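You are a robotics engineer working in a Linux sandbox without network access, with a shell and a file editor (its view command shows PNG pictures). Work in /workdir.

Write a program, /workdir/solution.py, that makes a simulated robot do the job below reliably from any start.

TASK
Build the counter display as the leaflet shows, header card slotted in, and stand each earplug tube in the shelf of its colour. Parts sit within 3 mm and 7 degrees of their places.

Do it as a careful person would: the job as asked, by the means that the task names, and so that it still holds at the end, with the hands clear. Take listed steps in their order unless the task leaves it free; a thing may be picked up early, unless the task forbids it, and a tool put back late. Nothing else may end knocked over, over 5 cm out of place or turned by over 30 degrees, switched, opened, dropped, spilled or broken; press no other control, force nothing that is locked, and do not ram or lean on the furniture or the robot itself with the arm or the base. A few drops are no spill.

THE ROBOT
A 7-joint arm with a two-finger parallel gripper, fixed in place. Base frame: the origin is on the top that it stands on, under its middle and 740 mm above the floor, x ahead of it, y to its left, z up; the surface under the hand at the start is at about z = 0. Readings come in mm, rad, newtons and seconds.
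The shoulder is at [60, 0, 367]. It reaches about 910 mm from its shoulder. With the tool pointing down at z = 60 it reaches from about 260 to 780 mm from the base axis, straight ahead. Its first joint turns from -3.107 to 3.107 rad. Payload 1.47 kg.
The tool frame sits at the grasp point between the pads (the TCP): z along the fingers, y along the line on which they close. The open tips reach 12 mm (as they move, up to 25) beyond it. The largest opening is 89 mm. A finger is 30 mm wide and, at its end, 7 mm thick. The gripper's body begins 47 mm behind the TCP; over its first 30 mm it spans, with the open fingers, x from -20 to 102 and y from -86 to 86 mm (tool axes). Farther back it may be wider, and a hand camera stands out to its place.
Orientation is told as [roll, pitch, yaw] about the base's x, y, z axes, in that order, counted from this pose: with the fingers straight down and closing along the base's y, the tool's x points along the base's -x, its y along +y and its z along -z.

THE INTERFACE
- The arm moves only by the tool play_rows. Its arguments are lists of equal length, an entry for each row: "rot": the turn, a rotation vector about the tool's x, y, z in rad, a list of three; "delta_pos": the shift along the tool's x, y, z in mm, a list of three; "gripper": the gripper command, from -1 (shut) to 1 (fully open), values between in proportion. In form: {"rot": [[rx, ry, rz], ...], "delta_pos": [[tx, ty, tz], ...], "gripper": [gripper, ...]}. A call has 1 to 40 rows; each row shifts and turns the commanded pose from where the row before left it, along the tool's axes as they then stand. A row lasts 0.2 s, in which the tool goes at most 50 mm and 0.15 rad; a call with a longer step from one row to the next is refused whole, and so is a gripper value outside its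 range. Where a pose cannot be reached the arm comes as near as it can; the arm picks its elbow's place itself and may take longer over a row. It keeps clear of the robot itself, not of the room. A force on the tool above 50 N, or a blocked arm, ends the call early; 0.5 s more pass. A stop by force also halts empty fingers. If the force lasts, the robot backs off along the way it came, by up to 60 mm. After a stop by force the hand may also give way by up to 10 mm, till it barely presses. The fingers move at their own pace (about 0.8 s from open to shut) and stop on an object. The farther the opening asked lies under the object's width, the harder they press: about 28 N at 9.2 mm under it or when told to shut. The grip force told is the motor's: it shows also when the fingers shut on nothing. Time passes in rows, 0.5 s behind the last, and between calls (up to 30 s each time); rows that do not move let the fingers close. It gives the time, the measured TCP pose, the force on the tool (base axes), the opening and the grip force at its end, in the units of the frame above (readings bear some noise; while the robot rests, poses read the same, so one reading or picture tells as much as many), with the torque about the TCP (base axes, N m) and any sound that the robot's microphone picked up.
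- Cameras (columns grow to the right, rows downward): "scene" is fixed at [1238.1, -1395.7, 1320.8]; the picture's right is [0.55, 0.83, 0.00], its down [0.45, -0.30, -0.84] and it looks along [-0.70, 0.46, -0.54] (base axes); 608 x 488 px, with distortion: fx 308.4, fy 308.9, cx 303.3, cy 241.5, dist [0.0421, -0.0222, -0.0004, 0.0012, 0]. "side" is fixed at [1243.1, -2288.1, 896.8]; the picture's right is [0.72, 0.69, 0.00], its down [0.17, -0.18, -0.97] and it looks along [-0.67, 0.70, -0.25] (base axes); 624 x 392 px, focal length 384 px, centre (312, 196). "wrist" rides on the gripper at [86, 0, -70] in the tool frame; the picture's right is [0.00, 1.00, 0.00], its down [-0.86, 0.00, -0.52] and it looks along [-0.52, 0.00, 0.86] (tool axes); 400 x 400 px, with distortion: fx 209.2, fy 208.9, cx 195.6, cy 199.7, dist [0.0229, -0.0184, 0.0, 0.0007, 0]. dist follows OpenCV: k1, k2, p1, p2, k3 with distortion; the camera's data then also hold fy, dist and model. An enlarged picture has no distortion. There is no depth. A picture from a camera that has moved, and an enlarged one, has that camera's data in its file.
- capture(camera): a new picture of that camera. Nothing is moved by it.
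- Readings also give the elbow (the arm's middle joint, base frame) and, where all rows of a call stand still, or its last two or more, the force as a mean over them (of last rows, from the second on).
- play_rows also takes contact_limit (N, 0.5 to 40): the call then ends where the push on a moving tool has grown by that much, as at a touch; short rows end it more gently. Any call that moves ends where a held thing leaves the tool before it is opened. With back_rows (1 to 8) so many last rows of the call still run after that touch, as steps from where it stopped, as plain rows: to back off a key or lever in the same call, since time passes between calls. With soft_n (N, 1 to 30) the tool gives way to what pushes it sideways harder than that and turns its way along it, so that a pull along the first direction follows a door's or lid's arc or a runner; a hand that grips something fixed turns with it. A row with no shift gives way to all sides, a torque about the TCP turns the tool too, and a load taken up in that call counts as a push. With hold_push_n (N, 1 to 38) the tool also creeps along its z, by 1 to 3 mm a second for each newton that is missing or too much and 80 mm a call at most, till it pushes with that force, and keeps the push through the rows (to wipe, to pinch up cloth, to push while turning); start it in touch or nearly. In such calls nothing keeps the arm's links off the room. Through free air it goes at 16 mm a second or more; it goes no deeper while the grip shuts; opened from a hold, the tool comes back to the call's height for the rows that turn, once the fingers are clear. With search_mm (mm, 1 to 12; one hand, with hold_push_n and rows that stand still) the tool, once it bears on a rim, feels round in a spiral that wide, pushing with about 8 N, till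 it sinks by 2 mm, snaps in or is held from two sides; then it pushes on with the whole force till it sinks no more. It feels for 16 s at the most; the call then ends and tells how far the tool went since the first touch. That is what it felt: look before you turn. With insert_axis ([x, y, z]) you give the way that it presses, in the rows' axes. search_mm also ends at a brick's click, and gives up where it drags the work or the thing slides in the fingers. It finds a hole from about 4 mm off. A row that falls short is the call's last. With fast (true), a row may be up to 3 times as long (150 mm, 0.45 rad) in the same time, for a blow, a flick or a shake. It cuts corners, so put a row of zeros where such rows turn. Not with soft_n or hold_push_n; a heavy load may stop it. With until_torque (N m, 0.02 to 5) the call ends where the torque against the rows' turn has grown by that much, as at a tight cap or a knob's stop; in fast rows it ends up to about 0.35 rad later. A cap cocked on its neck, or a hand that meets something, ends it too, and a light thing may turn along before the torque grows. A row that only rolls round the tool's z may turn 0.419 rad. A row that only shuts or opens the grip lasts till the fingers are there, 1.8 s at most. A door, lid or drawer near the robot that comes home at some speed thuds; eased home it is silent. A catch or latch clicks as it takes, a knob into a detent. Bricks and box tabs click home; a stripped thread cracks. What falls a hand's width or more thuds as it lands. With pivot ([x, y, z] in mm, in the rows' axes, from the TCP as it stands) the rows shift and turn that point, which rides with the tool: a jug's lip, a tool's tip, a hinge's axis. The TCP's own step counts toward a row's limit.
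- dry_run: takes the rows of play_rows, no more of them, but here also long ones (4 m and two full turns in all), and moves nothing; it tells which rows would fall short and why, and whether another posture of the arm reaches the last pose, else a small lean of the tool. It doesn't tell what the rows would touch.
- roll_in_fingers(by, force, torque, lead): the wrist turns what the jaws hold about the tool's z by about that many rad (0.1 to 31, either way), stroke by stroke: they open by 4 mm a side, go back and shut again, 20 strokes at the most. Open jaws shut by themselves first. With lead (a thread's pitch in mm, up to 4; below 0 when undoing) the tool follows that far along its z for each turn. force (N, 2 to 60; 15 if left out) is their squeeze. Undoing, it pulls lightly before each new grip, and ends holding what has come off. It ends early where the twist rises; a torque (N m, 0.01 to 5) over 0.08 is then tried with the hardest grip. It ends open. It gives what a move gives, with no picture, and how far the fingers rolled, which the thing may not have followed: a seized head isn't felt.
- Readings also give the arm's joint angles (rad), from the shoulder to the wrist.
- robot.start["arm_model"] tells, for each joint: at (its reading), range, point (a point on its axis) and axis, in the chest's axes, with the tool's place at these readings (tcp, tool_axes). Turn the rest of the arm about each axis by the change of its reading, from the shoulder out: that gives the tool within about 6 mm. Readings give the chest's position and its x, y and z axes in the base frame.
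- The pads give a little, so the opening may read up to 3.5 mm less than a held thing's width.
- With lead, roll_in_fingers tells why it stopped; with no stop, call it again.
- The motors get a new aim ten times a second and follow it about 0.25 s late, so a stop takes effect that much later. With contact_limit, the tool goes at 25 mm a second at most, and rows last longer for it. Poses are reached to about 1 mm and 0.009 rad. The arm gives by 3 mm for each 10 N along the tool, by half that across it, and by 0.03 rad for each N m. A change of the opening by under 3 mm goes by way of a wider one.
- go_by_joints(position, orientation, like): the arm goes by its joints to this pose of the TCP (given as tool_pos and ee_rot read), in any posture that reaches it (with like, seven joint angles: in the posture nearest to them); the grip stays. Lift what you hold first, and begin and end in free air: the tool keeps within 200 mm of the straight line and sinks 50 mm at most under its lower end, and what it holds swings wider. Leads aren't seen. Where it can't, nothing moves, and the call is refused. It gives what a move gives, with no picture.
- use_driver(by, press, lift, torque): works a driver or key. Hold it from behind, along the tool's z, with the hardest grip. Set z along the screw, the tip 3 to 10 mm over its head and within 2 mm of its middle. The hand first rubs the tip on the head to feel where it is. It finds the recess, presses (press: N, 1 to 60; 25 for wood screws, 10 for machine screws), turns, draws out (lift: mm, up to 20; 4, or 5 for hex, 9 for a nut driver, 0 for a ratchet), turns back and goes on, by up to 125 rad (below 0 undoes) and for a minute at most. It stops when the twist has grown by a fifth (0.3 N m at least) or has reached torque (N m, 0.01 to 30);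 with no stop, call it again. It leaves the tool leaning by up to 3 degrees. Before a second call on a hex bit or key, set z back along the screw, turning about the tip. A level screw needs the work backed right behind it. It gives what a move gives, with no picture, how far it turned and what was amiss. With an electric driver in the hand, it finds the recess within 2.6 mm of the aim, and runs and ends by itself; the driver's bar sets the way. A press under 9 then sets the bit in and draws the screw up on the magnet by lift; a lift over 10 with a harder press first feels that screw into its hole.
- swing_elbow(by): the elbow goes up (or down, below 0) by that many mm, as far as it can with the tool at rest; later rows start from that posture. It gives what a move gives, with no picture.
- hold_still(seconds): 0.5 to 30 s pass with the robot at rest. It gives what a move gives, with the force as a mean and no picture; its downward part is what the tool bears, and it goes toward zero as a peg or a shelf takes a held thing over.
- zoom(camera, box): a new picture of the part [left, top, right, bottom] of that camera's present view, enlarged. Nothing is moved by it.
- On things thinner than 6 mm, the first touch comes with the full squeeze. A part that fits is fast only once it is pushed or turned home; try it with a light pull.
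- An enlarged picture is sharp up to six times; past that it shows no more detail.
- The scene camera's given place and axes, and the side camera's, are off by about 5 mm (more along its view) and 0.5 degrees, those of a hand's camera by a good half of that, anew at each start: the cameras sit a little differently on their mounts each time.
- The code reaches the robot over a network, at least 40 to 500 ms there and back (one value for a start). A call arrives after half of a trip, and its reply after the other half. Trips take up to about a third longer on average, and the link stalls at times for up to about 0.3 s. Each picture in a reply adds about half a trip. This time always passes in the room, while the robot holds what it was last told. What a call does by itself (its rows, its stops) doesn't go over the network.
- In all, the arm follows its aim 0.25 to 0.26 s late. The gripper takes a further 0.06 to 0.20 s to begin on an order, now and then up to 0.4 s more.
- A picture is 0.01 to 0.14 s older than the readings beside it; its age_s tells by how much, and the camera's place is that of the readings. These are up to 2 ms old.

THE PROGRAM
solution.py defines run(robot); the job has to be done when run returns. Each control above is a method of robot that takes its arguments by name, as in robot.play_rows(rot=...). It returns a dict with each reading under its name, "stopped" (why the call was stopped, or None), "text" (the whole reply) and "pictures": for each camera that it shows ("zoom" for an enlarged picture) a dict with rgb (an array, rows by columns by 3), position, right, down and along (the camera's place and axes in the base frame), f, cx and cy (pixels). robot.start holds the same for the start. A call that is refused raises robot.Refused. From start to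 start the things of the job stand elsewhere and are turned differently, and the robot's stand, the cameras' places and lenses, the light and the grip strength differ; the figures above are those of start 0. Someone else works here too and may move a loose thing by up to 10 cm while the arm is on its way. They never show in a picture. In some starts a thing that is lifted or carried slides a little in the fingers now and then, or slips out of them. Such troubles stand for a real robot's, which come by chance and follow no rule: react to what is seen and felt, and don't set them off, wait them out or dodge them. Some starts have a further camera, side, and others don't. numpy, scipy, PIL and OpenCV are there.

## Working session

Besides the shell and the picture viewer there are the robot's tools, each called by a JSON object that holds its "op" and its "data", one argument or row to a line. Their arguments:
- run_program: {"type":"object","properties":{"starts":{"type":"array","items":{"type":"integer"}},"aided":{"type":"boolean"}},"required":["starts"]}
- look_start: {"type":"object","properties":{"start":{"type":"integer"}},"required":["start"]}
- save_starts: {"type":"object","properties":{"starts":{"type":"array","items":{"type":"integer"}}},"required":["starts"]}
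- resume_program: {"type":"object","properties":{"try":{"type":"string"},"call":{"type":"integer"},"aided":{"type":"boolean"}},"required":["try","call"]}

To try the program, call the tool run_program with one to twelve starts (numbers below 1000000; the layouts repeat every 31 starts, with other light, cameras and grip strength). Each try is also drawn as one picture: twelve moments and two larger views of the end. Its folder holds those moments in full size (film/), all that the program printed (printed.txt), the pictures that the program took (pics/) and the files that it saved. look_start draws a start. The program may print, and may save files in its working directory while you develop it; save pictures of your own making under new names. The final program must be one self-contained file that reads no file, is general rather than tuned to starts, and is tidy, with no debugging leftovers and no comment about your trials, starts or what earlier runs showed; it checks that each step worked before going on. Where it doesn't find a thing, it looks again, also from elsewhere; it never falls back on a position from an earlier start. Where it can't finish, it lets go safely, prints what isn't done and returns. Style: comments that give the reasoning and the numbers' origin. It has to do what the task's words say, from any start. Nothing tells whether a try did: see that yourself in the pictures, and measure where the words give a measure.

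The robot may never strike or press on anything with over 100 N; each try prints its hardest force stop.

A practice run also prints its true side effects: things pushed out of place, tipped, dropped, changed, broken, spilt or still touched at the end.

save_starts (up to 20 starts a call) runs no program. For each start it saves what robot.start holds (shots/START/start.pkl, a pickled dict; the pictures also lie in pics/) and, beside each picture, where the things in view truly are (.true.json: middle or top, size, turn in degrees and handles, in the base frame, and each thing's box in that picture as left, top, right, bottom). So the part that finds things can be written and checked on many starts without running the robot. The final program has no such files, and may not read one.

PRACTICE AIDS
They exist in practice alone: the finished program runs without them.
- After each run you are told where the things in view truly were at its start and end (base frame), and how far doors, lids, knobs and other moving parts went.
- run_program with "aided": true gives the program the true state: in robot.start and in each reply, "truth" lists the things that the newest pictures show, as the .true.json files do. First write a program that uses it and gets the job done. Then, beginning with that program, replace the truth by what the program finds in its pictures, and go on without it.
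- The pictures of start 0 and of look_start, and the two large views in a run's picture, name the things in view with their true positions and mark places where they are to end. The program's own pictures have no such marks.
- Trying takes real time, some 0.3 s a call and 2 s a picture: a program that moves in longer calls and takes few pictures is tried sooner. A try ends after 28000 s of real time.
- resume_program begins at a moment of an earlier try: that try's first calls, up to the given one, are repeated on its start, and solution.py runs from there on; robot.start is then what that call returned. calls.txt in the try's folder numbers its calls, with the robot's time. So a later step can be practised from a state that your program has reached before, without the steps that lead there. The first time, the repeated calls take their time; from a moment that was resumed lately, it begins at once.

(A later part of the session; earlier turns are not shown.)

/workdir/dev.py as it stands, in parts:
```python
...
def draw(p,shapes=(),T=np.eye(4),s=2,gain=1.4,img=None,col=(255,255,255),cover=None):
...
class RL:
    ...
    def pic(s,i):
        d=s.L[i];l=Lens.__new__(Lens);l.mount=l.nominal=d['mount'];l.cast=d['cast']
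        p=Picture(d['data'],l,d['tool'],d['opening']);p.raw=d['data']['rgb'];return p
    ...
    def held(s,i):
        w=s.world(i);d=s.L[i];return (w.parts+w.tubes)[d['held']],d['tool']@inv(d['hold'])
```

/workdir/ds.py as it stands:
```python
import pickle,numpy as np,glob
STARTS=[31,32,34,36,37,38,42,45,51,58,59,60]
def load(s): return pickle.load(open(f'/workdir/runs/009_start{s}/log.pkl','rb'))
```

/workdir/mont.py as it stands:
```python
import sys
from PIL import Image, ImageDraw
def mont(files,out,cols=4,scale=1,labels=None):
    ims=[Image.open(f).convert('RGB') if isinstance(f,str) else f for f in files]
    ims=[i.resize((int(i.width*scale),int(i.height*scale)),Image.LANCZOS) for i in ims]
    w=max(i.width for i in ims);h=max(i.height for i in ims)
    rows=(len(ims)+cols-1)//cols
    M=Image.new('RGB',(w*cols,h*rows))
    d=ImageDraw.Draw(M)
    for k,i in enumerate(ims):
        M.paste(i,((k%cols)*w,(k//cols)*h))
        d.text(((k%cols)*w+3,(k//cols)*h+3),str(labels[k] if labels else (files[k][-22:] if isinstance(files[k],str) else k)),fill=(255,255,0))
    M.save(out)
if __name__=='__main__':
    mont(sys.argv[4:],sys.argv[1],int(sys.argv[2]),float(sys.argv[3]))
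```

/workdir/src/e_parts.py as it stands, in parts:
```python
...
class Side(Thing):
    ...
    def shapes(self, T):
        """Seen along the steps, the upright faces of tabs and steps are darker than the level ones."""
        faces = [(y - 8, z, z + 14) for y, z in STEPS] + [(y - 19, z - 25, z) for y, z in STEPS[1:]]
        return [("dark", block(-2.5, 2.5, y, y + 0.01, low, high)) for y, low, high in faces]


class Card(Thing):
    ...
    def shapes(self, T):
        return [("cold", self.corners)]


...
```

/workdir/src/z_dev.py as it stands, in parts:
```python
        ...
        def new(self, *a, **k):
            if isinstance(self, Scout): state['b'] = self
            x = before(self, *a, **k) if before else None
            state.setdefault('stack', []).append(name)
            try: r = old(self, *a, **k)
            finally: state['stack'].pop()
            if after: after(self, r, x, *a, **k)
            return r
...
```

```bash
cd /workdir; cat src/h_work.py src/i_build.py src/j_run.py
```

```text
# ---------------------------------------------------------------------------
# Moving about and looking
# ---------------------------------------------------------------------------
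class Scout:
    """Takes the hand from place to place and keeps the world up to date from what it sees."""

    def __init__(self, robot):
        self.robot, self.arm = robot, Arm(robot)
        self.raw = robot.start["pictures"]["wrist"]
        self.lens = Lens(self.raw, self.arm.tool)
        self.world = None
        self.held, self.hold = None, None  # the thing in the fingers, and how it sits there

    def moving_boxes(self):
        boxes = hand_boxes(self.arm.opening)
        return boxes + self.held.boxes.at(inv(self.hold.tool)) if self.held else boxes

    def obstacles(self):
        return self.world.solids(self.held) + self.world.floor if self.world else ROBOT_BOXES + TABLE.grown(200)

    def travel(self, target):
        """Up, over and down by the joints, no higher than is needed to pass everything by 15 mm."""
        kinematics, moving, obstacles = self.arm.kinematics, self.moving_boxes(), self.obstacles()

        def room(a, b):
            count = 3 + int(np.abs(b - a).max() / 0.03)
            return moving.clearance(kinematics.forward(np.linspace(a, b, count))[0], obstacles, 15).min()

        def ladder(T, q):
            """Postures above this one, drawn a little towards the middle of the reach, and the room on the way."""
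            inward = unit(T[:3, 3] * [1, 1, 0]) * np.clip(480 - np.hypot(*T[:2, 3]), -100, 100) / 400
            heights = np.array([25, 55, 90, 140, 200])
            above, reached = kinematics.inverse([shifted(T, h * EZ + max(0, h - 90) * inward) for h in heights])
            spare = 1.5 - min(2.5, room(q, q))
            return [(0, q, np.inf)] + [(h, up, room(q, up) + spare) for h, up in zip(heights[reached], above[reached])
                                       if np.abs(up - q).max() < 1.5]

        (goal,), (reached,) = kinematics.inverse(target)
        if not reached:
            raise Failed("a pose is out of reach")
        start, best = self.arm.joints, (-np.inf, None)
        if np.abs(goal - start).max() < 0.02:
            return self.arm.jump(target, goal)
        for (_, a, first), (_, b, last) in sorted(itertools.product(ladder(self.arm.aim, start), ladder(target, goal)),
                                                  key=lambda pair: pair[0][0] + pair[1][0]):
            least = room(a, b) if min(first, last) > 0 else min(first, last)
            if least > best[0]:
                best = least, [start, a, b, goal]
            if least >= 15:
                break
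        if best[0] < 1:
            raise Failed("there is no free way")
        # Short stretches keep the arm's own way close to the one that was checked.
        stops = [q for a, b in itertools.pairwise(best[1])
                 for q in np.linspace(a, b, 1 + int(np.ceil(np.abs((b - a) / STRETCH).max())))[1:]]
        for q in stops[:-1]:
            self.arm.jump(kinematics.forward(q[None])[0][0], q)
        self.arm.jump(target, goal)

    def picture(self, around=None):
        """The wrist camera's whole view or, enlarged, the part around some points."""
        self.arm.play([], rest=1)  # a picture may be older than the last move
        size = np.array(self.raw["rgb"].shape[1::-1])
        low, high = np.zeros(2), size
        if around is not None:
            local = apply(inv(self.arm.tool @ self.lens.mount), around)
            pixels = local[:, :2] / np.maximum(local[:, 2:], 1) * self.raw["f"] + [self.raw["cx"], self.raw["cy"]]
            pixels = np.clip(pixels, 0, size)
            width = np.clip(np.ptp(pixels, axis=0).max() + 50, 100, size.min())
            low = np.clip((pixels.min(0) + pixels.max(0) - width) / 2, 0, size - width)
            high = low + width
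        reply = self.robot.zoom(camera="wrist", box=[int(v) for v in (*low, *high)])
        return Picture(reply["pictures"]["zoom"], self.lens, self.arm.tool, self.arm.opening)

    def view(self, camera, target, headings=None, around=None):
        """A picture of the target from about the given place, or None if the hand can't get there."""
        headings = np.arange(16) * np.pi / 8 if headings is None else headings
        axes = np.array([tool_axes(heading, tilt) for heading in headings for tilt in np.arange(-0.3, 1.01, 0.13)])
        outward = unit(camera * [1, 1, 0]) * np.sign(480 - np.hypot(*camera[:2]))
        for shift in range(0, 200, 30):
            tools = np.array([pose(camera + shift * outward - R @ self.lens.mount[:3, 3], R) for R in axes])
            # The fingers fill the lower part of the picture, so the target is put above its middle.
            seen = unit(np.array([apply(inv(tool @ self.lens.mount), target) for tool in tools]))
            off = np.arccos(np.clip(seen @ unit(np.array([0, -0.25, 1])), -1, 1))
            q, reached = self.arm.kinematics.inverse(tools)
            free = self.moving_boxes().clearance(tools, self.obstacles() + ROBOT_BOXES.grown(10), 18) >= 18
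            cost = np.where(reached & free & (off < 0.35) & (q[:, 3] > 0.6) & (q[:, 3] < 3.05),
                            3 * off + np.abs(q[:, 2]) + 0.15 * np.abs(q - self.arm.joints).sum(1), np.inf)
            if cost.min() < np.inf:
                try:
                    self.travel(tools[cost.argmin()])
                    return self.picture(around)
                except Dropped:
                    raise
                except Failed:
                    continue
        return None

    def views(self, board, pairs, **options):
        """Pictures for pairs of a camera's place and a target in the board's frame."""
        pictures = [self.view(apply(board, camera), apply(board, target), **options) for camera, target in pairs]
        return [picture for picture in pictures if picture]

    def overview(self, board, shift=0.0):
        """Two rows of places above the board, from which everything is seen from several sides."""
        places = ((330, -170), (330, 70), (140, 70), (140, -170), (-60, -170), (-60, 70), (-260, 70), (-220, -60))
        return self.views(board, [((x + shift, y + shift / 2, 390), (0.95 * x, 0.5 * y - 20, 0)) for x, y in places])

    def get_bearings(self):
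        """Finds the board, measures the camera's mounting on it, reads the leaflet and finds the loose things."""
        self.arm.open_to(FULL_OPENING)
        self.arm.move(shifted(self.arm.aim, max(0, 400 - self.arm.aim[2, 3]) * EZ))
        pictures, board = [], None
        for bearings in ((0.7, 0.0, -0.7), (-1.4, -0.35, 0.35, 1.4), (2.1, -2.1)):
            for bearing in bearings:
                self.travel(pose((60 + 330 * np.cos(bearing), 330 * np.sin(bearing), 400), tool_axes(bearing, 0.5)))
                pictures.append(self.picture())
            self.lens.balance(pictures)
            board = find_board(pictures)
            if board is not None:
                break
        else:
            raise Failed("the board was not found")
        self.world = world = World(self.arm.kinematics, board)
        pictures += self.overview(board)
        # The mounting error turns with the hand, so views of the plinth from four sides show it.
        close = []
        for heading in np.arange(-1, 3) * np.pi / 2:
            close += self.views(board, [((20 + 90 * np.cos(heading), -50 + 70 * np.sin(heading), 300), (20, -60, 20))],
                                headings=turn_of(board)[2] + heading + np.array([-0.3, 0, 0.3]),
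                                around=apply(board, block(-130, 170, -140, 90, 11, 27)))
        world.board = world.plinth = fit(pictures + close, BOARD_SHAPES + PLINTH_SHAPES, board, SLIDING, (10, 5, 3, 2),
                                         ROBOT_BOXES, (4, 4, 6, 0.008, 0.008, 0.008), 4).pose
        self.check_plinth(close, world.hiding())
        for shift in (50, -50, None):
            hiding = world.hiding(leaflet=False)
            leaflet = find_leaflet(pictures, world.board, hiding)
            order = leaflet is not None and read_order(pictures, leaflet, hiding)
            if order:
                world.follow(leaflet, order)
                return self.locate_all(pictures)
            if shift:
                pictures += self.views(world.board, [((x + shift, -40, 330), (x, 230, 70)) for x in (-90, 90)])
        raise Failed("the leaflet could not be read")

    def survey(self, shift=0.0):
        self.arm.open_to(FULL_OPENING)
        self.locate_all(self.overview(self.world.board, shift))

    def locate_all(self, pictures):
        world = self.world
        space = grid(np.arange(-480, 520, 7.0), np.arange(-330, 290, 7.0), np.arange(6, 150, 8.0)).reshape(-1, 3)
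        self.locate(pictures, [thing for thing in world.shelves + world.tubes if not thing.placed],
                    apply(world.board, space))

    def locate(self, pictures, loose, space):
        """Finds these shelves and tubes, beginning from the given points in space."""
        world = self.world
        search = ColourSearch(pictures, world.hiding(*loose), space)
        for drawing in DRAWINGS[:2] + [STEP_DRAWINGS]:
            search.explain(apply(world.leaflet, drawing))
        search.explain(apply(world.card.pose, Card.boxes.corners().reshape(-1, 3)), COLOURS.index("blue"))
        for thing in world.shelves + world.tubes:
            if thing not in loose and thing.pose is not None:
                search.explain(apply(thing.pose, thing.corners), COLOURS.index(thing.colour))
        for thing in loose:
            thing.pose = world.settle(thing, search.find(thing))
        for thing in loose:
            if isinstance(thing, Tube) and thing.pose is not None and thing.pose[2, 2] < 0.9:
                self.find_cap(thing, pictures)

    def find_cap(self, tube, pictures):
        """Looks closely at a tube that lies or leans, to tell at which end its cap is."""
        middle, hiding = tube.pose[:3, 3], self.world.hiding(tube)
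        across = unit(np.cross(tube.pose[:3, 2], EZ))
        for aside in (0 * across, 70 * across, -70 * across):
            camera = middle + 175 * EZ + aside - 70 * tube.pose[2, 2] * self.world.board[:3, 1]
            picture = self.view(camera, middle, around=apply(tube.pose, tube.corners))
            if picture:
                pictures = pictures + [picture]
                tube.pose = fit(pictures, tube.shapes(tube.pose), tube.pose, FREE, (3, 2, 1.5), hiding).pose
                evidence = cap_evidence(picture, tube.pose, hiding)
                tube.pose = self.world.settle(tube, tube.pose @ pose(axes=turn(EX * np.pi * (evidence < 0))))
                if abs(evidence) > 1:
                    return

    def check_plinth(self, pictures, hiding):
        """The board can slide on the table, and the plinth has some play between its corner blocks."""
        world, leeway = self.world, (3, 3, 0.1, 1e-4, 1e-4, 0.01)
        board = fit(pictures, BOARD_SHAPES, world.board, leeway, (5, 3, 1.5), hiding)
        plinth = fit(pictures, PLINTH_SHAPES, world.plinth, leeway, (5, 3, 1.5), hiding)
        world.shift(board.pose if board.share > 0.5 and gap(board.pose, world.board)[0] > 1 else world.board,
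                    plinth.pose if plinth.share > 0.4 else world.plinth)


# ---------------------------------------------------------------------------
# Handling the parts
# ---------------------------------------------------------------------------
IN_FINGERS = (4, 0.1, 4, 0.002, 0.15, 0.002)  # between flat pads a thing can only slide and pivot


class Builder(Scout):
    def __init__(self, robot):
        super().__init__(robot)
        self.aside = False  # whether the held thing is only to be put out of the way
        self.misses = 0     # how often it has not gone into its place

    def look_again(self, thing, frame):
        """The thing's pose from close by, just before the grasp: someone may have moved it."""
        if not isinstance(thing, (Shelf, Tube)):
            return frame
        picture, hiding = self.picture(apply(frame, thing.corners)), self.world.hiding(thing)
        resting = np.abs(self.world.settle(thing, shifted(frame, EZ))[2, 3] - frame[2, 3]) < 1e-6
        upright = frame[2, 2] > 0.999
        sway = 0.003 if resting else 0.04
        leeway = (4, 4, 0.1 if resting else 1.0, sway, sway, 1e-4 if upright and isinstance(thing, Tube) else 0.06)
        seen = fit([picture], thing.shapes(frame), frame, leeway, (6, 3, 2, 1.5), hiding, about=pose(frame[:3, 3]))
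        if seen.sought < 12:
            return frame
        if seen.share < 0.55 or coloured_share([picture], thing, seen.pose, hiding) < 0.8:
            raise Failed(f"the {thing} is no longer where it was seen")
        return seen.pose

    def pick(self, thing, grasp, aside):
        """Takes the thing up, unless it turns out to lie so differently that the grasp needs planning anew."""
        arm, hold = self.arm, grasp.hold
        planned = grasp.frame @ hold.tool
        try:
            arm.open_to(grasp.opening)
            self.travel(backed(planned))
        except Failed:
            self.world.failed.append(planned)
            raise
        thing.pose = self.look_again(thing, grasp.frame)
        tool = thing.pose @ hold.tool
        far, turned = gap(tool, planned)
        if far > 3 or turned > 0.08:
            return
        self.world.failed.append(tool)
        arm.move(backed(tool, 30))
        arm.move(tool, step=5, contact_limit=5)
        reached = gap(arm.tool, tool)[0] < 2.5
        if reached:
            arm.open_to(0)
        # The pads give, so the opening reads up to 3.5 mm less than the width.
        if not reached or not max(1.5, thing.width - 3.5) < arm.opening < thing.width + (1.5 if hold.square else 5):
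            arm.open_to(grasp.opening)
            arm.move(backed(tool), step=15)
            raise Failed(f"the fingers did not get hold of the {thing}")
        inside = inv(arm.tool) @ thing.pose
        self.hold = hold._replace(tool=inv(centred(inside, thing.across) if hold.square else inside))
        self.held, self.aside, self.misses, arm.holding = thing, aside, 0, arm.opening
        arm.move(raised(arm.aim, LIFT), step=7)
        self.world.failed.pop()

    def look_in_hand(self):
        """Measures how the thing sits in the fingers, for it may have slid."""
        thing, grip = self.held, self.arm.tool @ pose((0, 0, 12))
        expected = self.arm.tool @ inv(self.hold.tool)
        picture = self.picture(apply(expected, thing.corners))

        def attempt(T, leeway, reaches=(5, 3, 2, 1)):
            return fit([picture], thing.shapes(T), T, leeway, reaches, spacing=1.0, about=grip)

        # The old pose stands unless another one explains clearly more of the edges.
        still = attempt(expected, np.multiply(IN_FINGERS, 0.02), (1.5, 1))
        if still.share > 0.85:
            return
        guesses = [grip @ pose((0, 0, slide), turn(EY * pivot)) @ inv(grip) @ expected
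                   for slide in (0, 7) for pivot in (0, 0.12, -0.12, 0.25, -0.25, 0.45, -0.45, 0.7, -0.7)]
        if not self.hold.square:
            guesses.append(self.arm.tool @ centred(inv(self.hold.tool), thing.across))
        best = max((attempt(T, IN_FINGERS if self.hold.square else FREE) for T in guesses),
                   key=lambda seen: seen.share * np.sqrt(seen.found))
        if best.share > max(0.5, still.share + 0.2) and isinstance(thing, (Shelf, Tube)):
            self.hold = self.hold._replace(tool=inv(best.pose) @ self.arm.tool)

    def checking_pose(self, tool):
        """Close above the place; for a tube, where nothing of its own colour is seen behind it."""
        thing, world = self.held, self.world
        options = np.array([shifted(tool, (thing.depth + up) * EZ + aside * world.board[:3, 1])
                            for up in (22, 60, 95, 130) for aside in (0, -45, 45)])
        if not isinstance(thing, Tube):
            return options[0]
        alike = LEAFLET_BOXES.at(world.leaflet)
        for other in world.parts + world.tubes:
            if other is not thing and other.pose is not None and other.colour == thing.colour:
                alike += other.boxes.at(other.pose)
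        eye, points = self.lens.mount[:3, 3], apply(inv(self.hold.tool), thing.inside)
        rays = (points + np.arange(20, 300, 8)[:, None, None] * unit(points - eye)).reshape(-1, 3)
        cost = np.clip(12 - alike.distance(placed(options, rays)).min((1, 2)), 0, 12) + 0.1 * np.arange(len(options))
        cost[self.moving_boxes().clearance(options, self.obstacles(), 15) < 15] += 50
        cost[~self.arm.kinematics.inverse(options)[1]] += 100
        return options[cost.argmin()]

    def choose_place(self):
        thing, world = self.held, self.world
        seats = () if self.aside or (self.misses > 2 and thing.lies) else world.seats(thing)
        place, _ = world.best_place(thing, self.hold, seats, lambda: world.spots(thing), world.solids(thing))
        if place is None:
            raise Failed(f"there is no place for the {thing} as it is held")
        return place

    def put(self):
        """Sets the held thing into its place or, where that can't be done, down on a free spot."""
        arm, thing, before = self.arm, self.held, self.hold.tool
        place = self.choose_place()
        self.travel(self.checking_pose(place.pose @ before))
        self.look_in_hand()
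        far, turned = gap(before, self.hold.tool)
        if far > 3 or turned > 0.06:
            return  # it has slid so far that the place has to be chosen anew
        tool = place.pose @ self.hold.tool
        above = raised(tool, thing.depth + 22)
        self.travel(above)
        arm.move(raised(tool, -2), step=5, contact_limit=4)
        if place.final and not self.press_home(thing, tool):
            self.misses += 1
            arm.move(raised(arm.aim, max(0, above[2, 3] - arm.aim[2, 3])), step=7)
            self.check_display([self.picture()])
            raise Failed(f"the {thing} did not go into its place")
        self.let_go(place.pose)
        thing.placed = place.final
        if place.final:
            self.inspect(thing)
        else:
            self.find_again(thing)

    def press_home(self, thing, tool):
        """A push takes it over the chamfers.  Only if it stays on the rim does the hand feel round for
        the opening: a search inside the opening would drag the board about."""
        arm = self.arm
        down = (-EZ @ arm.aim[:3, :3]).tolist()

        def left():
            return arm.tool[2, 3] - tool[2, 3]

        for _ in range(3):
            before = left()
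            if before < 1.2:
                break
            arm.play([arm.aim], rest=5, hold_push_n=12, insert_axis=down)
            arm.play([], rest=1)
            if before - left() < 4.5:
                break
        if left() > 7:
            arm.play([arm.aim], rest=2, hold_push_n=10, search_mm=3, insert_axis=down)
        return left() < thing.seated_within

    def let_go(self, T):
        arm, thing = self.arm, self.held
        # The fingers open as wide as there is room for, and draw back along themselves.
        solids = self.world.solids(thing)
        arm.open_to(next((thing.width + slack for slack in thing.slack
                          if hand_boxes(thing.width + slack).clearance([arm.aim], solids, 3)[0] > 2), thing.width + thing.slack[-1]))
        thing.pose, self.held = T, None
        arm.move(backed(raised(arm.aim, 1), 30), step=8)
        arm.move(backed(arm.aim, BACK_OFF - 30))

    def find_again(self, thing):
        """After it has been put down: it may have rolled, turned or fallen over."""
        middle = thing.pose[:3, 3]
        self.arm.open_to(60)
        pictures = [self.view(middle + (*offset, 210), middle) for offset in circle(75, 3)]
        space = grid(*[np.arange(-130, 131, 5.0)] * 2, np.arange(5, 60, 6.0)).reshape(-1, 3) + middle * [1, 1, 0]
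        self.locate([picture for picture in pictures if picture], [thing], space)

    def check_display(self, pictures):
        """The plinth has play between its corner blocks and the shelves on their tabs: measures them anew."""
        world = self.world
        carried = self.moving_boxes().at(self.arm.tool) if self.held else NOTHING
        self.check_plinth(pictures, world.hiding(self.held) + carried)
        for shelf in world.shelves:
            if shelf.placed:
                hiding = world.hiding(shelf, self.held) + carried
                seen = fit(pictures, shelf.shapes(shelf.pose), shelf.pose, (2, 2, 0.1, 0.002, 0.002, 0.01), (3, 2, 1), hiding)
                if seen.share > 0.5:
                    shelf.pose = seen.pose

    def inspect(self, *things):
        """Looks at the display from the front and confirms that these things sit as they should."""
        world = self.world
        self.arm.open_to(FULL_OPENING)
        pictures = self.views(world.board, [((0, -160, 280), (0, 0, 70))],
                              around=apply(world.board, np.vstack([block(-150, 150, -130, 0, 11, 20), (0, 57, 150)])))
        self.check_display(pictures)
        for thing in things:
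            if not self.sits(thing, pictures):
                thing.placed = False
                raise Failed(f"the {thing} does not sit in its place")

    def sits(self, thing, pictures):
        return True


def centred(inside, across):
    """The pose in the tool's frame that a thing takes when the pads have closed on it."""
    normal = inside[:3, :3] @ across
    return pose(inside[:3, 3] * [1, 0, 1], turn(np.cross(normal, EY * np.sign(normal[1]))) @ inside[:3, :3])


# ---------------------------------------------------------------------------
# The job
# ---------------------------------------------------------------------------
def next_move(world):
    """What to take next, by which grasp, and whether it is only to be put aside; None when all is done.

    The leaflet's order is: sides, shelves from the bottom up, card, tubes."""
    part = next((part for part in world.parts if not part.placed), None)
    wanted = [part] if part else [tube for tube in world.tubes if not tube.placed]
    if not wanted:
        return None
    known = [thing for thing in wanted if thing.pose is not None]
    if not known:
        raise Failed(f"the {wanted[0]} was not found")
    for thing in world.in_the_way(part) if part else ():
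        if grasp := world.plan(thing, aside=True):
            return thing, grasp, True
    for thing in known:
        if grasp := world.plan(thing):
            return thing, grasp, False
    # Nothing can be grasped as things stand, so the neighbour that is in the way goes first.
    for thing in known:
        near = sorted((other for other in world.loose() if other is not thing),
                      key=lambda other: thing.boxes.at(thing.pose).distance(other.pose[:3, 3]).min())[:4]
        for count, other in enumerate(near, 1):
            if world.plan(thing, without=near[:count]) and (grasp := world.plan(other, aside=True)):
                return other, grasp, True
    raise Failed(f"there is no way to grasp the {known[0]}")


def build(builder):
    builder.get_bearings()
    world, troubles, stale = builder.world, 0, False
    for _ in range(120):  # 15 things take two steps each if all goes well
        try:
            if builder.held:
                builder.put()
            elif stale:
                builder.survey(shift=(0, 45, -45)[troubles % 3])
                stale = False
            elif move := next_move(world):
                builder.pick(*move)
            else:
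                builder.inspect(*world.parts, *world.tubes)
                return
        except Failed as trouble:
            print(f"Trying again: {trouble}.")
            if isinstance(trouble, Dropped):
                builder.held.pose, builder.held = None, None
            troubles, stale = troubles + 1, True
            if troubles > 15:
                raise
    raise Failed("it took too many attempts")


def run(robot):
    builder = Builder(robot)
    try:
        build(builder)
        print("The display is built and filled.")
    except Failed as trouble:
        print(f"Stopped: {trouble}.")
        world = builder.world
        missing = [str(thing) for thing in world.parts + world.tubes if not thing.placed] if world else []
        print("Not in place:", ", ".join(missing) or "everything")
```

```bash
cd /workdir; cat src/z_dev.py dev.py summ.py feas.py build.sh
```

```text
# ---- development only ----
import pickle, time, traceback
_run = run
def run(robot):
    import sys
    log = open('log.txt', 'w'); PICS = []; state = {}
    np.set_printoptions(precision=1, suppress=True, linewidth=200)
    def say(*a):
        b = state.get('b')
        print(f"{b.arm.reply['t']:6.0f}" if b else '', *a, file=log, flush=True)
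    def B(T):
        w = state['b'].world
        if T is None: return None
        L = inv(w.board) @ T
        return f"{L[:3,3]} tilt{np.degrees(np.arccos(np.clip(abs(L[2,2]),0,1))):.0f}{'v' if L[2,2]<0 else ''} yaw{np.degrees(np.arctan2(L[1,0],L[0,0])):.0f}"
    class R:
        start = robot.start; Refused = robot.Refused
        def __getattr__(s, n):
            def f(**k):
                try: r = getattr(robot, n)(**k)
                except robot.Refused as e: say('   REFUSED', n, str(e)[:150]); raise
                state['n'] = state.get('n', 0) + 1
                if n == 'zoom': state['zoom'] = r
                if 'hold_push_n' in k: say('    push' + 'search' * ('search_mm' in k), str(r['stopped'])[17:50], 'z', round(r['tool_pos'][2] - state['z'], 1), 'F', r['force'])
                elif (r.get('stopped') and 'as was asked' not in r['stopped']) or 'sound' in r['text']:
                    say('   ', n, {x: y for x, y in k.items() if x in ('contact_limit', 'hold_push_n', 'search_mm')}, str(r.get('stopped'))[:110], r.get('sound', ''), 'op', r.get('opening'), 'F', r.get('force'))
                if 'tool_pos' in r: state['z'] = r['tool_pos'][2]
                return r
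            return f
    def truth_of(T, kind):
        tr = [t for t in state['zoom'].get('truth') or [] if kind.lower() in t['name']]
        if not tr or T is None: return ''
        c = apply(T, {'Tube': (0, 0, 3.5), 'Side': (0, 0, 65), 'Card': (0, 0, 40), 'Shelf': (0, 0, 0)}[kind])
        t = min(tr, key=lambda t: np.linalg.norm(t['centre'] - c))
        return f"[err {(c - t['centre']) @ state['b'].world.board[:3,:3]} tilt {np.degrees(np.arccos(min(1,T[2,2]))):.0f}/{t.get('tilt')}]"
    def wrap(cls, name, after=None, before=None):
        old = getattr(cls, name)
        def new(self, *a, **k):
            if isinstance(self, Scout): state['b'] = self
            x = before(self, *a, **k) if before else None
            state.setdefault('stack', []).append(name)
            try: r = old(self, *a, **k)
            finally: state['stack'].pop()
            if after: after(self, r, x, *a, **k)
            return r
        setattr(cls, name, new)
    def pic(s, p, x, *a, **k):
        z = state['zoom']; w = s.world
        PICS.append(dict(tag='/'.join(state['stack']), data=z['pictures']['zoom'], tool=p.tool, opening=s.arm.opening, truth=z.get('truth'), t=s.arm.reply['t'], n=state['n'],
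                         held=s.held and (w.parts + w.tubes).index(s.held), hold=s.held and s.hold.tool, mount=s.lens.mount, cast=s.lens.cast,
                         world=w and (w.board, w.plinth, w.leaflet, [(type(t).__name__, t.colour, t.pose, t.placed) for t in w.parts + w.tubes])))
    wrap(Scout, 'picture', pic)
    g = globals(); oldfit = g['fit']
    def fit2(*a, **k):
        r = oldfit(*a, **k); state['fit'] = r; state.setdefault('fits', []).append(r); return r
    g['fit'] = fit2
    oldcap = g['cap_evidence']
    def cap2(*a):
        r = oldcap(*a); say('  cap', round(r, 1), B(a[1]), truth_of(a[1] @ pose(axes=turn(EX * np.pi * (r < 0))), 'Tube')); return r
    g['cap_evidence'] = cap2
    def fs(i=-1): f = state['fits'][i]; return f"{f.found}/{f.sought}"
    wrap(Scout, 'get_bearings'); wrap(Scout, 'survey'); wrap(Scout, 'find_cap'); wrap(Builder, 'find_again'); wrap(Builder, 'inspect')
    wrap(Scout, 'locate', lambda s, r, x, p, loose, sp: say('LOCATE', len(p), '; '.join(f"{t} {B(t.pose)}" for t in loose)))
    wrap(Builder, 'pick', lambda s, r, x, *a: say('  picked', s.arm.opening if s.held else 'NO'),
         lambda s, t, gr, aside: say('PICK', t, B(t.pose), 'tool', B(gr.frame @ gr.hold.tool), f"cost {gr.cost:.1f} open {gr.opening}", 'aside' * aside))
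    wrap(Builder, 'look_again', lambda s, r, x, t, f: r is not f and say(f'  again #{len(PICS)-1}', fs(), (r - f)[:3, 3], truth_of(r, type(t).__name__)))
    def inhand(s, r, x):
        T = s.arm.tool @ inv(s.hold.tool); E = s.arm.tool @ inv(x[0])
        say(f'  inhand #{len(PICS)-1}', fs(x[1] + 1), len(state['fits']) - x[1], 'used', (T - E)[:3, 3] @ s.arm.tool[:3, :3], f"{np.degrees(gap(T,E)[1]):.1f}", truth_of(T, type(s.held).__name__))
    wrap(Builder, 'look_in_hand', inhand, lambda s: (s.hold.tool, len(state['fits'])))
    wrap(Builder, 'choose_place', lambda s, r, x: say('PUT', s.held, 'final' if r.final else 'spot', B(r.pose), 'tool', B(r.pose @ s.hold.tool)))
    wrap(Builder, 'press_home', lambda s, r, x, t, tool: say('  home', r, f'{x:.1f}', (s.arm.tool - tool)[:3, 3] @ s.world.board[:3, :3]), lambda s, t, tool: s.arm.tool[2, 3] - tool[2, 3])
    wrap(Builder, 'sits', lambda s, r, x, t, p: say(f'  sits #{len(PICS)-1}', t, r, B(t.pose), truth_of(t.pose, type(t).__name__), 'plinth', B(s.world.plinth)[:16]))
    oldprint = print
    def pr(*a, **k):
        if 'file' in k: return oldprint(*a, **k)
        say('!!!!', *a); oldprint(*a)
    g['print'] = pr
    t0 = time.process_time()
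    try: _run(R())
    except Exception: traceback.print_exc(file=log); oldprint('CRASH', traceback.format_exc()[-300:])
    say('cpu', round(time.process_time() - t0), 'calls', state['n'], 'pics', len(PICS))
    pickle.dump(PICS, open('pics.pkl', 'wb')); log.close()
import glob,pickle,numpy as np,sys,time
from PIL import Image
from mont import mont
from ds import *
for _f in sorted(glob.glob('/workdir/src/[a-s]_*.py')): exec(compile(open(_f).read(),_f,'exec'))
np.set_printoptions(precision=2,suppress=True,linewidth=170)
def toolof(r): return pose(r["tool_pos"], Rotation.from_euler("xyz", r["ee_rot"]).as_matrix() @ TOOL_DOWN)
def pics(s):
    LOG,TR,B,st=load(s);lens=Lens(st['pictures']['wrist'],toolof(st))
    P=[Picture(l[2],lens,toolof(l[1]),l[1]['opening']) for l in LOG]
    for p,l in zip(P,LOG): p.tag=l[0];p.raw=l[2]['rgb']
    lens.balance(P[:3])
    return P,TR,B,lens
def classes(p):
    o=np.repeat(p.rgb.mean(2,keepdims=True),3,2)*0.6
    for n,c in (('wood',(200,160,60)),('red',(255,0,0)),('green',(0,255,0)),('blue',(40,80,255))):
        m=p.feature(n)[...,None];o=o*(1-m)+m*np.array(c)
    return o
def draw(p,shapes=(),T=np.eye(4),s=2,gain=1.4,img=None,col=(255,255,255),cover=None):
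    im=np.clip((p.rgb if img is None else img)*gain,0,255).astype(np.uint8)
    if cover is not None: im[p.depths(cover)<300]//=2
    im=cv2.resize(im,None,fx=s,fy=s,interpolation=cv2.INTER_CUBIC)
    for f,c in shapes:
        pts,n=p.outline(apply(T,c),1.0)
        for u in (p.project(pts)[0]+.5)*s-.5:
            u=np.round(u).astype(int)
            if (u>=0).all() and (u<400*s).all(): im[u[1],u[0]]=col
    return Image.fromarray(im)

def bc(*s): return Boxes.of(s).corners()[0]
def dims(sets,feature,span,reach=1.5):
    """sets: list of (pictures,T,hiding); refine the six faces of a box"""
    span=np.array(span,float)
    for it,rc in enumerate((reach*2,reach,reach)):
        A=[];b=[]
        for P,T,hid in sets:
            for p in P:
                if not hasattr(p,'cov'): p.cov=p.depths(hid)
                pts,out=p.outline(apply(T,bc(*span)),1.0)
                if not len(pts): continue
                px,d=p.project(pts);ok=p.read(p.cov,px,0)>d-4
                if not ok.any(): continue
                pts,out,px,d=pts[ok],out[ok],px[ok],d[ok]
                f=p.edges(feature,px,out,max(2,rc*p.f/d.mean()))
                pl=unit(np.column_stack([out,-((out*(px-p.centre)).sum(1)+f)/p.f]));loc=apply(inv(p.camera),pts)
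                own=pl@p.camera[:3,:3].T@T[:3,:3];l=apply(inv(T),pts)
                J=np.stack([own[:,k//2]*(np.abs(l[:,k//2]-span[k])<1e-4) for k in range(6)],1)
                g=np.isfinite(f);w=1/np.hypot(.5*d/p.f,.15)
                A.append((J*w[:,None])[g]);b.append(((pl*loc).sum(1)*w)[g])
        A=np.concatenate(A);b=np.concatenate(b);x=np.zeros(6)
        for _ in range(8):
            w=1/(1+((b+A@x)/1.5)**2)**2
            x=-np.linalg.solve(A.T*w@A+np.eye(6)*3,A.T@(w*b))
        span+=x
    return span,np.median(np.abs(b+A@x)),len(b)
def orth(p,T,O,U,V,ur,vr,s=4,grid=10,gain=1.3):
    import ortho as o
    C=inv(T)@p.camera
    return o.ortho(dict(position=C[:3,3],right=C[:3,0],down=C[:3,1],along=C[:3,2],f=p.f,cx=p.centre[0]+.5,cy=p.centre[1]+.5,rgb=p.raw),O,U,V,ur,vr,s,grid,gain)
class RL:
    def __init__(s,run):
        s.L=pickle.load(open(glob.glob(f'/workdir/runs/{run}*/pics.pkl')[0],'rb'))
    def pic(s,i):
        d=s.L[i];l=Lens.__new__(Lens);l.mount=l.nominal=d['mount'];l.cast=d['cast']
        p=Picture(d['data'],l,d['tool'],d['opening']);p.raw=d['data']['rgb'];return p
    def world(s,i):
        b,pl,lf,th=s.L[i]['world'];w=World(None,b);w.follow(lf,[t[1] for t in th[2:5]]);w.plinth=pl
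        for t,x in zip(w.parts+w.tubes,th): t.pose,t.placed=x[2],x[3]
        return w
    def held(s,i):
        w=s.world(i);d=s.L[i];return (w.parts+w.tubes)[d['held']],d['tool']@inv(d['hold'])
import sys,glob,re
# summ.py RUN : one block of anomalies per start
for d in sorted(glob.glob(f'/workdir/runs/{sys.argv[1]}*')):
    try: L=open(d+'/log.txt').read().split('\n')
    except Exception: print(d,'no log');continue
    s=int(d.split('start')[1]);o=[]
    for l in L:
        l=re.sub(' +',' ',l.strip())
        if '!!!!' in l: o.append(l.replace('!!!! ','').replace('Trying again: ','').replace('the ','')[:90])
        elif 'REFUSED' in l or 'Error' in l or 'play_rows' in l or 'go_by' in l: o.append(l[:110])
    print(f'{s} (L{s%31})',f"srch{sum('pushsearch' in l for l in L)}",' | '.join(o),L[-2].strip()[-28:])
from dev import *
import json
def world(i):
    th={}
    for f in glob.glob(f'shots/{i}/pics/*.true.json'):
        for t in json.load(open(f))['things']: th[(t['name'],tuple(t['centre']))]=t
    th=list(th.values());s=pickle.load(open(f'shots/{i}/start.pkl','rb'))
    h=[t for t in th if t['name'] in('display plinth','display board','header card')][0]
    B=level(0,0,np.radians(h['yaw']));B[:2,3]=np.array(h['centre'][:2])-(B[:2,:2]@([-210,112] if h['name']=='header card' else [0,0]))
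    l=[t for t in th if t['name']=='display leaflet']
    L=level(*l[0]['centre'][:2],np.radians(l[0]['yaw']))@level(0,-77,0) if l else B@level(-20,190,0)
    w=World(Kinematics(s),B);w.follow(L,COLOURS)
    sh=[t for t in th if t['name']=='display shelf'];tu=[t for t in th if t['name']=='earplug tube']
    for S,t in zip(w.shelves,sh):
        S.pose=level(*t['centre'][:2],np.radians(t['yaw']),t['centre'][2]-.5*(t['centre'][2] in(8,19)));a=np.radians(t.get('tilt',0))
        if a>0:
            opts=[S.pose@pose(axes=turn(e*a*g)) for g in(1,-1) for e in((EX,) if a>.2 else (EY,))]
            S.pose=max(opts,key=lambda T:S.boxes.clearance([T],w.floor+w.solids(*w.shelves))[0])
    for S,t in zip(w.tubes,tu):
        a=np.radians(t.get('tilt',0));S.pose=level(*t['centre'][:2],np.radians(t['yaw']),t['centre'][2])
        if a>1.5: S.pose=S.pose@pose(axes=turn(EY*a*np.random.choice([1,-1])))
        elif a>0: S.pose=pose(S.pose[:3,3],B[:3,:3]@turn(-EX*a))
        S.pose=S.pose@pose((0,0,-3.5))
    return w
def desc(w,T):
    return f"{np.round(apply(inv(w.board),T[:3,3])).astype(int)} lean{np.arccos(min(1,-T[2,2])):.2f}".replace('  ',' ')
if __name__=='__main__':
  for i in [int(a) for a in sys.argv[1:]] or range(31):
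    np.random.seed(i);w=world(i);o=[];t0=time.time()
    for th in w.parts+w.tubes:
        if th.pose is None: continue
        for k in range(3):
            g=w.plan(th)
            if g is None: o.append(f'NONE {th} {np.round(apply(inv(w.board),th.pose[:3,3]))}');th.pose=w.seats(th)[0];th.placed=True;break
            pl,c=w.best_place(th,g.hold,w.seats(th),lambda:w.spots(th),w.solids(th))
            if g.cost>1.2: o.append(f"{th} {desc(w,g.frame@g.hold.tool)} c{g.cost:.1f} o{g.opening:.0f} h{g.hold.cost:.1f}>{'F' if pl.final else 'S'} {desc(w,pl.pose@g.hold.tool)}")
            th.pose=pl.pose
            if pl.final:
                th.placed=True
                if th in w.tubes: th.pose=pose(th.pose[:3,3],w.board[:3,:3])
                break
    print(i,round(time.time()-t0),' | '.join(o),flush=True)
#!/bin/bash
# build.sh [dev]
cd /workdir; cat src/[a-s]_*.py > solution.py
[ "$1" = dev ] && cat src/z_dev.py >> solution.py
python3 -m py_compile solution.py && python3 -m pyflakes solution.py 2>/dev/null; wc -l solution.py
```

```bash
cd /workdir; python3 summ.py 013 | cut -c1-700; ls runs/013_start94 runs/013_start94/film | head -40
```

```text
100 (L7) srch1 32 REFUSED go_by_joints it found no way there; nothing moved | 424 blue tube is no longer where it was seen. | 479 blue tube is no longer where it was seen. | 535 blue tube is no longer where it was seen. | 558 REFUSED go_by_joints it found no way there; nothing moved | 596 blue tube is no longer where it was seen. | 650 blue tube is no longer where it was seen. | 705 blue tube is no longer where it was seen. | 726 REFUSED go_by_joints it found no way there; nothing moved | 765 blue tube is no longer where it was seen. | 820 blue tube is no longer where it was seen. | 876 blue tube is no longer where it was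 seen. | 896 REFUSED go_by_joints it found no way there; nothing moved 
104 (L11) srch0 33 REFUSED go_by_joints it found no way there; nothing moved | 294 blue shelf did not go into its place. | 468 it slipped out of fingers. | 484 REFUSED go_by_joints it found no way there; nothing moved | 488 REFUSED go_by_joints it found no way there; nothing moved | 488 REFUSED go_by_joints it found no way there; nothing moved | 488 REFUSED go_by_joints it found no way there; nothing moved | 488 REFUSED go_by_joints it found no way there; nothing moved | 488 REFUSED go_by_joints it found no way there; nothing moved | 488 REFUSED go_by_joints it found no way there; nothing moved | 488 REFUSED go_by_joints it found no way there; nothing moved | 488 REFUSED go_by_joints it foun
107 (L14) srch1 29 REFUSED go_by_joints it found no way there; nothing moved | 455 blue tube is no longer where it was seen. | 832 The display is built and filled. 832 cpu 90 calls 580 pics 85
112 (L19) srch4 43 REFUSED go_by_joints it found no way there; nothing moved | 206 side did not go into its place. | 240 side did not go into its place. | 274 side did not go into its place. | 303 it slipped out of fingers. | 348 side was not found. | 396 side was not found. | 427 REFUSED go_by_joints it found no way there; nothing moved | 446 side was not found. | 498 side was not found. | 547 side was not found. | 578 REFUSED go_by_joints it found no way there; nothing moved | 597 side was not found. | 649 side was not found. | 697 side was not found. | 727 REFUSED go_by_joints it found no way there; nothing moved | 746 side was not found. | 797 side was not found. | 846 side was not found
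117 (L24) srch0 103 go_by_joints {} the held thing left the tool; the commanded pose is now the measured one op 0.0 F [-1.5, - | 104 it slipped out of fingers. | 144 side was not found. | 187 side was not found. | 227 side was not found. | 269 side was not found. | 309 side was not found. | 349 side was not found. | 389 side was not found. | 432 side was not found. | 470 side was not found. | 510 side was not found. | 550 side was not found. | 587 side was not found. | 628 side was not found. | 668 side was not found. | 706 side was not found. | 706 Stopped: side was not found. | 706 Not in place: side, side, red shelf, green shelf, blue shelf, header card, blue tube,  06 cpu 60 calls 495 pi
120 (L27) srch1 255 go_by_joints {} the held thing left the tool; the commanded pose is now the measured one op 0.0 F [0.6, -0 | 256 it slipped out of fingers. | 558 green tube is no longer where it was seen. | 794 there is no way to grasp green tube. | 830 there is no way to grasp green tube. | 867 there is no way to grasp green tube. | 903 there is no way to grasp green tube. | 936 there is no way to grasp green tube. | 973 there is no way to grasp green tube. | 1007 there is no way to grasp green tube. | 1040 there is no way to grasp green tube. | 1076 there is no way to grasp green tube. | 1112 there is no way to grasp green tube. | 1147 there is no way to grasp green tube. | 1182 there 
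121 (L28) srch0 37 REFUSED go_by_joints it found no way there; nothing moved | 191 it slipped out of fingers. | 246 there is no way to grasp red shelf. | 302 there is no way to grasp red shelf. | 359 there is no way to grasp red shelf. | 416 there is no way to grasp red shelf. | 471 there is no way to grasp red shelf. | 529 there is no way to grasp red shelf. | 586 there is no way to grasp red shelf. | 640 there is no way to grasp red shelf. | 696 there is no way to grasp red shelf. | 757 there is no way to grasp red shelf. | 812 there is no way to grasp red shelf. | 868 there is no way to grasp red shelf. | 928 there is no way to grasp red shelf. | 982 there is no way to grasp red shelf. | 
122 (L29) srch0 711 The display is built and filled. 711 cpu 82 calls 476 pics 65
94 (L1) srch0 374 blue shelf did not go into its place. | 539 blue tube is no longer where it was seen. | 632 blue tube is no longer where it was seen. | 680 blue tube is no longer where it was seen. | 732 blue tube is no longer where it was seen. | 781 blue tube is no longer where it was seen. | 829 blue tube is no longer where it was seen. | 882 blue tube is no longer where it was seen. | 930 blue tube is no longer where it was seen. | 979 blue tube is no longer where it was seen. | 1032 blue tube is no longer where it was seen. | 1084 blue tube is no longer where it was seen. | 1132 blue tube is no longer where it was seen. | 1190 blue tube is no longer where it was seen. | 1240 blue tube
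96 (L3) srch0 785 there is no way to grasp green tube. | 836 there is no way to grasp green tube. | 885 there is no way to grasp green tube. | 931 there is no way to grasp green tube. | 978 there is no way to grasp green tube. | 1026 there is no way to grasp green tube. | 1068 there is no way to grasp green tube. | 1116 there is no way to grasp green tube. | 1162 there is no way to grasp green tube. | 1205 there is no way to grasp green tube. | 1251 there is no way to grasp green tube. | 1298 there is no way to grasp green tube. | 1341 there is no way to grasp green tube. | 1387 there is no way to grasp green tube. | 1436 there is no way to grasp green tube. | 1482 there is no way to grasp g
98 (L5) srch0 30 REFUSED go_by_joints it found no way there; nothing moved | 173 fingers did not get hold of red shelf. | 483 blue tube is no longer where it was seen. | 517 blue tube is no longer where it was seen. | 562 blue tube is no longer where it was seen. | 607 blue tube is no longer where it was seen. | 643 blue tube is no longer where it was seen. | 688 blue tube is no longer where it was seen. | 732 blue tube is no longer where it was seen. | 774 blue tube is no longer where it was seen. | 814 blue tube is no longer where it was seen. | 902 blue tube is no longer where it was seen. | 945 blue tube is no longer where it was seen. | 986 blue tube is no longer where it was seen. | 10
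99 (L6) srch0 203 there is no way to grasp green shelf. | 247 there is no way to grasp green shelf. | 294 there is no way to grasp green shelf. | 339 there is no way to grasp green shelf. | 387 there is no way to grasp green shelf. | 432 there is no way to grasp green shelf. | 472 there is no way to grasp green shelf. | 520 there is no way to grasp green shelf. | 566 there is no way to grasp green shelf. | 606 there is no way to grasp green shelf. | 654 there is no way to grasp green shelf. | 699 there is no way to grasp green shelf. | 739 there is no way to grasp green shelf. | 785 there is no way to grasp green shelf. | 830 there is no way to grasp green shelf. | 878 there is no way to gra
runs/013_start94:
calls.txt
film
film.png
log.txt
pics
pics.pkl
printed.txt
solution.py

runs/013_start94/film:
00_0s.png
01_36s.png
02_91s.png
03_139s.png
04_203s.png
05_294s.png
06_451s.png
07_627s.png
08_777s.png
09_911s.png
10_1122s.png
11_1290s.png
```

```bash
cd /workdir; grep -h "inhand" runs/013_*/log.txt | wc -l; sed -n '/PICK.*tube/,$p' runs/013_start107/log.txt | cut -c1-170 | head -60
```

```text
137
   303 PICK blue tube [ 336.6 -130.1   34.5] tilt0 yaw-118 tool [ 336.6 -130.1   59. ] tilt0v yaw-118 cost 0.0 open 31.0 
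   312   again #32 45/49 [-0.2  0.8  0.2] [err [-0.3 -0.4  0.2] tilt 0/0]
   318   picked 18.1
   318 PUT blue tube final [-40.   29.5 116.6] tilt0 yaw-90 tool [-40.   30.  140.9] tilt0v yaw-90
   323   inhand #33 66/93 38 used [0. 0. 0.] 0.0 [err [ 0.5 -0.6  0.1] tilt 0/0]
   328   home True 0.1 [-0.  -0.1  0.1]
   337   sits #34 blue tube True [-39.9  30.  116.6] tilt0 yaw-90 [err [ 0.8 -0.   0.1] tilt 0/0] plinth [0.4 0.7 0.1] ti
   337 PICK blue tube [367.3 -11.8   9.4] tilt89v yaw-100 tool [381.3 -14.3  28.2] tilt1v yaw170 cost 10.0 open 31.0 
   350   again #35 61/61 [0.  0.  0.5] [err [-0.1  0.2  0.8] tilt 91/90]
   358   picked 17.6
   358 PUT blue tube spot [220.  77.  20.] tilt90v yaw-144 tool [207.4  84.3  39.1] tilt2v yaw-30
   366   inhand #36 78/100 38 used [0. 0. 0.] 0.0 [err [ 0.4 -0.8  1.2] tilt 90/89]
   389   cap 11.5 [219.1  77.2  20.1] tilt89 yaw-120 [err [0.1 0.3 0.2] tilt 89/90]
   389 LOCATE 3 blue tube [219.1  77.2  20.1] tilt89 yaw-120
   389 PICK blue tube [219.1  77.2  20.1] tilt89 yaw-120 tool [199.8  88.3  40.4] tilt55v yaw-30 cost 3.5 open 31.0 
   408   again #41 59/62 [0.  0.1 0.4] [err [-0.   0.4  0.6] tilt 89/90]
   414   picked 17.8
   414 PUT blue tube final [ 39.9  30.1 116.6] tilt0 yaw-90 tool [ 40.   10.1 138.5] tilt34v yaw-90
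   423   inhand #42 28/102 38 used [0. 0. 0.] 0.0 [err [  0.4 -15.7 -22.6] tilt 0/122]
   426   home True -2.5 [-0.2 -0.  -2.5]
   435   sits #43 blue tube True [ 40.2  30.2 116.6] tilt0 yaw-90 [err [ 1.  -7.5  1.1] tilt 0/153] plinth [0.7 0.9 0.1] ti
   435 PICK blue tube [-200.9   59.6   39.7] tilt3 yaw-95 tool [-201.4   58.4   64.2] tilt3v yaw-170 cost 0.5 open 31.0 
   448   again #44 31/48 [-1.2  3.4 -0.3] [err [-3.8 -0.3  4.9] tilt 4/0]
   448   picked NO
   448 PICK blue tube [-204.1   61.1   39.4] tilt4 yaw-170 tool [-204.9   59.7   63.9] tilt4v yaw115 cost 0.5 open 31.0 
   455 !!!! Trying again: the blue tube is no longer where it was seen.
   491   cap 7.1 [-110.1  163.2   21.5] tilt53 yaw166 [err [ 0.6 -0.5  1.6] tilt 53/54]
   491 LOCATE 8 blue tube [-201.3   61.2   34.5] tilt0 yaw-86; green tube [ -69.7 -201.2   23.5] tilt0 yaw-119; green tube [-287.5   80.1   34.5] tilt0 yaw-71; green tube
   491 PICK blue tube [-201.3   61.2   34.5] tilt0 yaw-86 tool [-201.3   61.2   59. ] tilt0v yaw-161 cost 0.5 open 31.0 
   503   again #55 31/49 [ 0.1 -0.2  0. ] [err [-0.5 -0.1  0. ] tilt 0/0]
   509   picked 17.8
   509 PUT blue tube final [  0.3  30.1 116.6] tilt0 yaw90 tool [  0.3  29.2 141.2] tilt0v yaw90
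   515   inhand #56 52/112 38 used [-6.6 -0.1  5.6] 9.1 [err [ 0.  -6.8 -6.4] tilt 9/0]
   515 PUT blue tube final [  0.3  30.1 116.6] tilt0 yaw-90 tool [  0.2  19.6 145.5] tilt9v yaw-90
   522   inhand #57 43/117 38 used [0. 0. 0.] 0.0 [err [-0.3  8.4 -5.2] tilt 0/9]
   526     push  z -0.7 F [-1.0, -1.0, 11.0]
   529   home True 7.1 [2.4 0.7 6.4]
   537   sits #58 blue tube True [  0.5  29.8 116.6] tilt0 yaw-90 [err [  2.3 -10.8  -4.9] tilt 0/32] plinth [0.9 0.6 0.1] ti
   537 PICK green tube [ -69.7 -201.2   23.5] tilt0 yaw-119 tool [ -67.5 -202.5   54. ] tilt11v yaw-29 cost 1.0 open 31.0 
   545   again #59 52/54 [-0. -0.  0.] [err [ 0.1 -0.   0. ] tilt 0/0]
   551   picked 17.5
   551 PUT green tube final [-39.2  -7.2  91.6] tilt1 yaw90 tool [-39.2  -4.3 122. ] tilt11v yaw90
   555   inhand #60 72/92 38 used [0. 0. 0.] 0.0 [err [ 0.1 -0.1  0.2] tilt 0/0]
   559     push  z -9.2 F [-1.5, -0.2, 9.5]
   562   home True 8.8 [ 1.8  1.5 -0.4]
   574   sits #61 green tube True [-39.3  -7.4  91.6] tilt1 yaw90 [err [-0.8 -1.3  0.1] tilt 1/0] plinth [0.7 0.4 0.1] ti
   574 PICK green tube [-287.5   80.1   34.5] tilt0 yaw-71 tool [-287.5   80.1   59. ] tilt0v yaw-146 cost 0.3 open 31.0 
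   587   again #62 40/49 [ 0.1 -0.5  0. ] [err [-0.4  0.2  0. ] tilt 0/0]
   593   picked 17.9
   593 PUT green tube final [41.5 -7.3 91.6] tilt2 yaw90 tool [ 41.5  -7.3 116.5] tilt2v yaw90
   601   inhand #63 65/77 38 used [0. 0. 0.] 0.0 [err [-0.4  0.3 -0.3] tilt 0/0]
   606   home True -0.1 [ 0.3 -0.2 -0.1]
   617   sits #64 green tube True [41.4 -7.  91.6] tilt2 yaw90 [err [0.8 0.5 0.1] tilt 2/0] plinth [0.6 0.6 0.1] ti
   617 PICK green tube [ 380.6 -108.1   23.5] tilt0 yaw146 tool [ 380.6 -108.1   48. ] tilt0v yaw71 cost 0.6 open 31.0 
   628   again #65 43/49 [-0.5  0.5  0. ] [err [-0.1  0.   0. ] tilt 0/0]
   634   picked 18.3
   634 PUT green tube final [ 1.  -7.7 91.5] tilt4 yaw-90 tool [  1.   -8.5 116.7] tilt4v yaw-90
   641   inhand #66 69/101 38 used [0. 0. 0.] 0.0 [err [ 0.2 -0.  -0.6] tilt 0/0]
   646   home True -0.3 [ 0.1  0.2 -0.3]
   653   sits #67 green tube True [ 0.9 -7.7 91.5] tilt5 yaw-90 [err [-0.2 -0.2 -0. ] tilt 5/0] plinth [0.5 0.7 0.1] ti
```

```bash
cd /workdir; cat mont.py; cat > /tmp/a.py <<'E'
from dev import *
R=RL('013_start107')
ims=[]
for i in (33,41,42,43,44,55,56,57,58):
    p=R.pic(i); d=R.L[i]
    sh=[];T=np.eye(4)
    if d['held'] is not None and d['held']!=False:
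        th,T=R.held(i); sh=th.shapes(T)
    ims.append(draw(p,sh,T,s=1,gain=1.5))
    print(i,d['tag'],p.rgb.shape,round(p.f))
W=Image.new('RGB',(1200,1200))
for k,im in enumerate(ims): W.paste(im.resize((400,400)),(k%3*400,k//3*400))
W.save('v/a.png')
E
python3 /tmp/a.py 2>&1 || PYTHONPATH=. python3 /tmp/a.py
```

```text
import sys
from PIL import Image, ImageDraw
def mont(files,out,cols=4,scale=1,labels=None):
    ims=[Image.open(f).convert('RGB') if isinstance(f,str) else f for f in files]
    ims=[i.resize((int(i.width*scale),int(i.height*scale)),Image.LANCZOS) for i in ims]
    w=max(i.width for i in ims);h=max(i.height for i in ims)
    rows=(len(ims)+cols-1)//cols
    M=Image.new('RGB',(w*cols,h*rows))
    d=ImageDraw.Draw(M)
    for k,i in enumerate(ims):
        M.paste(i,((k%cols)*w,(k//cols)*h))
        d.text(((k%cols)*w+3,(k//cols)*h+3),str(labels[k] if labels else (files[k][-22:] if isinstance(files[k],str) else k)),fill=(255,255,0))
    M.save(out)
if __name__=='__main__':
    mont(sys.argv[4:],sys.argv[1],int(sys.argv[2]),float(sys.argv[3]))
33 look_in_hand (400, 400, 3) 676
41 pick/look_again (400, 400, 3) 790
42 look_in_hand (400, 400, 3) 655
43 inspect (400, 400, 3) 222
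44 pick/look_again (400, 400, 3) 837
55 pick/look_again (400, 400, 3) 837
56 look_in_hand (400, 400, 3) 682
57 look_in_hand (400, 400, 3) 676
58 inspect (400, 400, 3) 222
```

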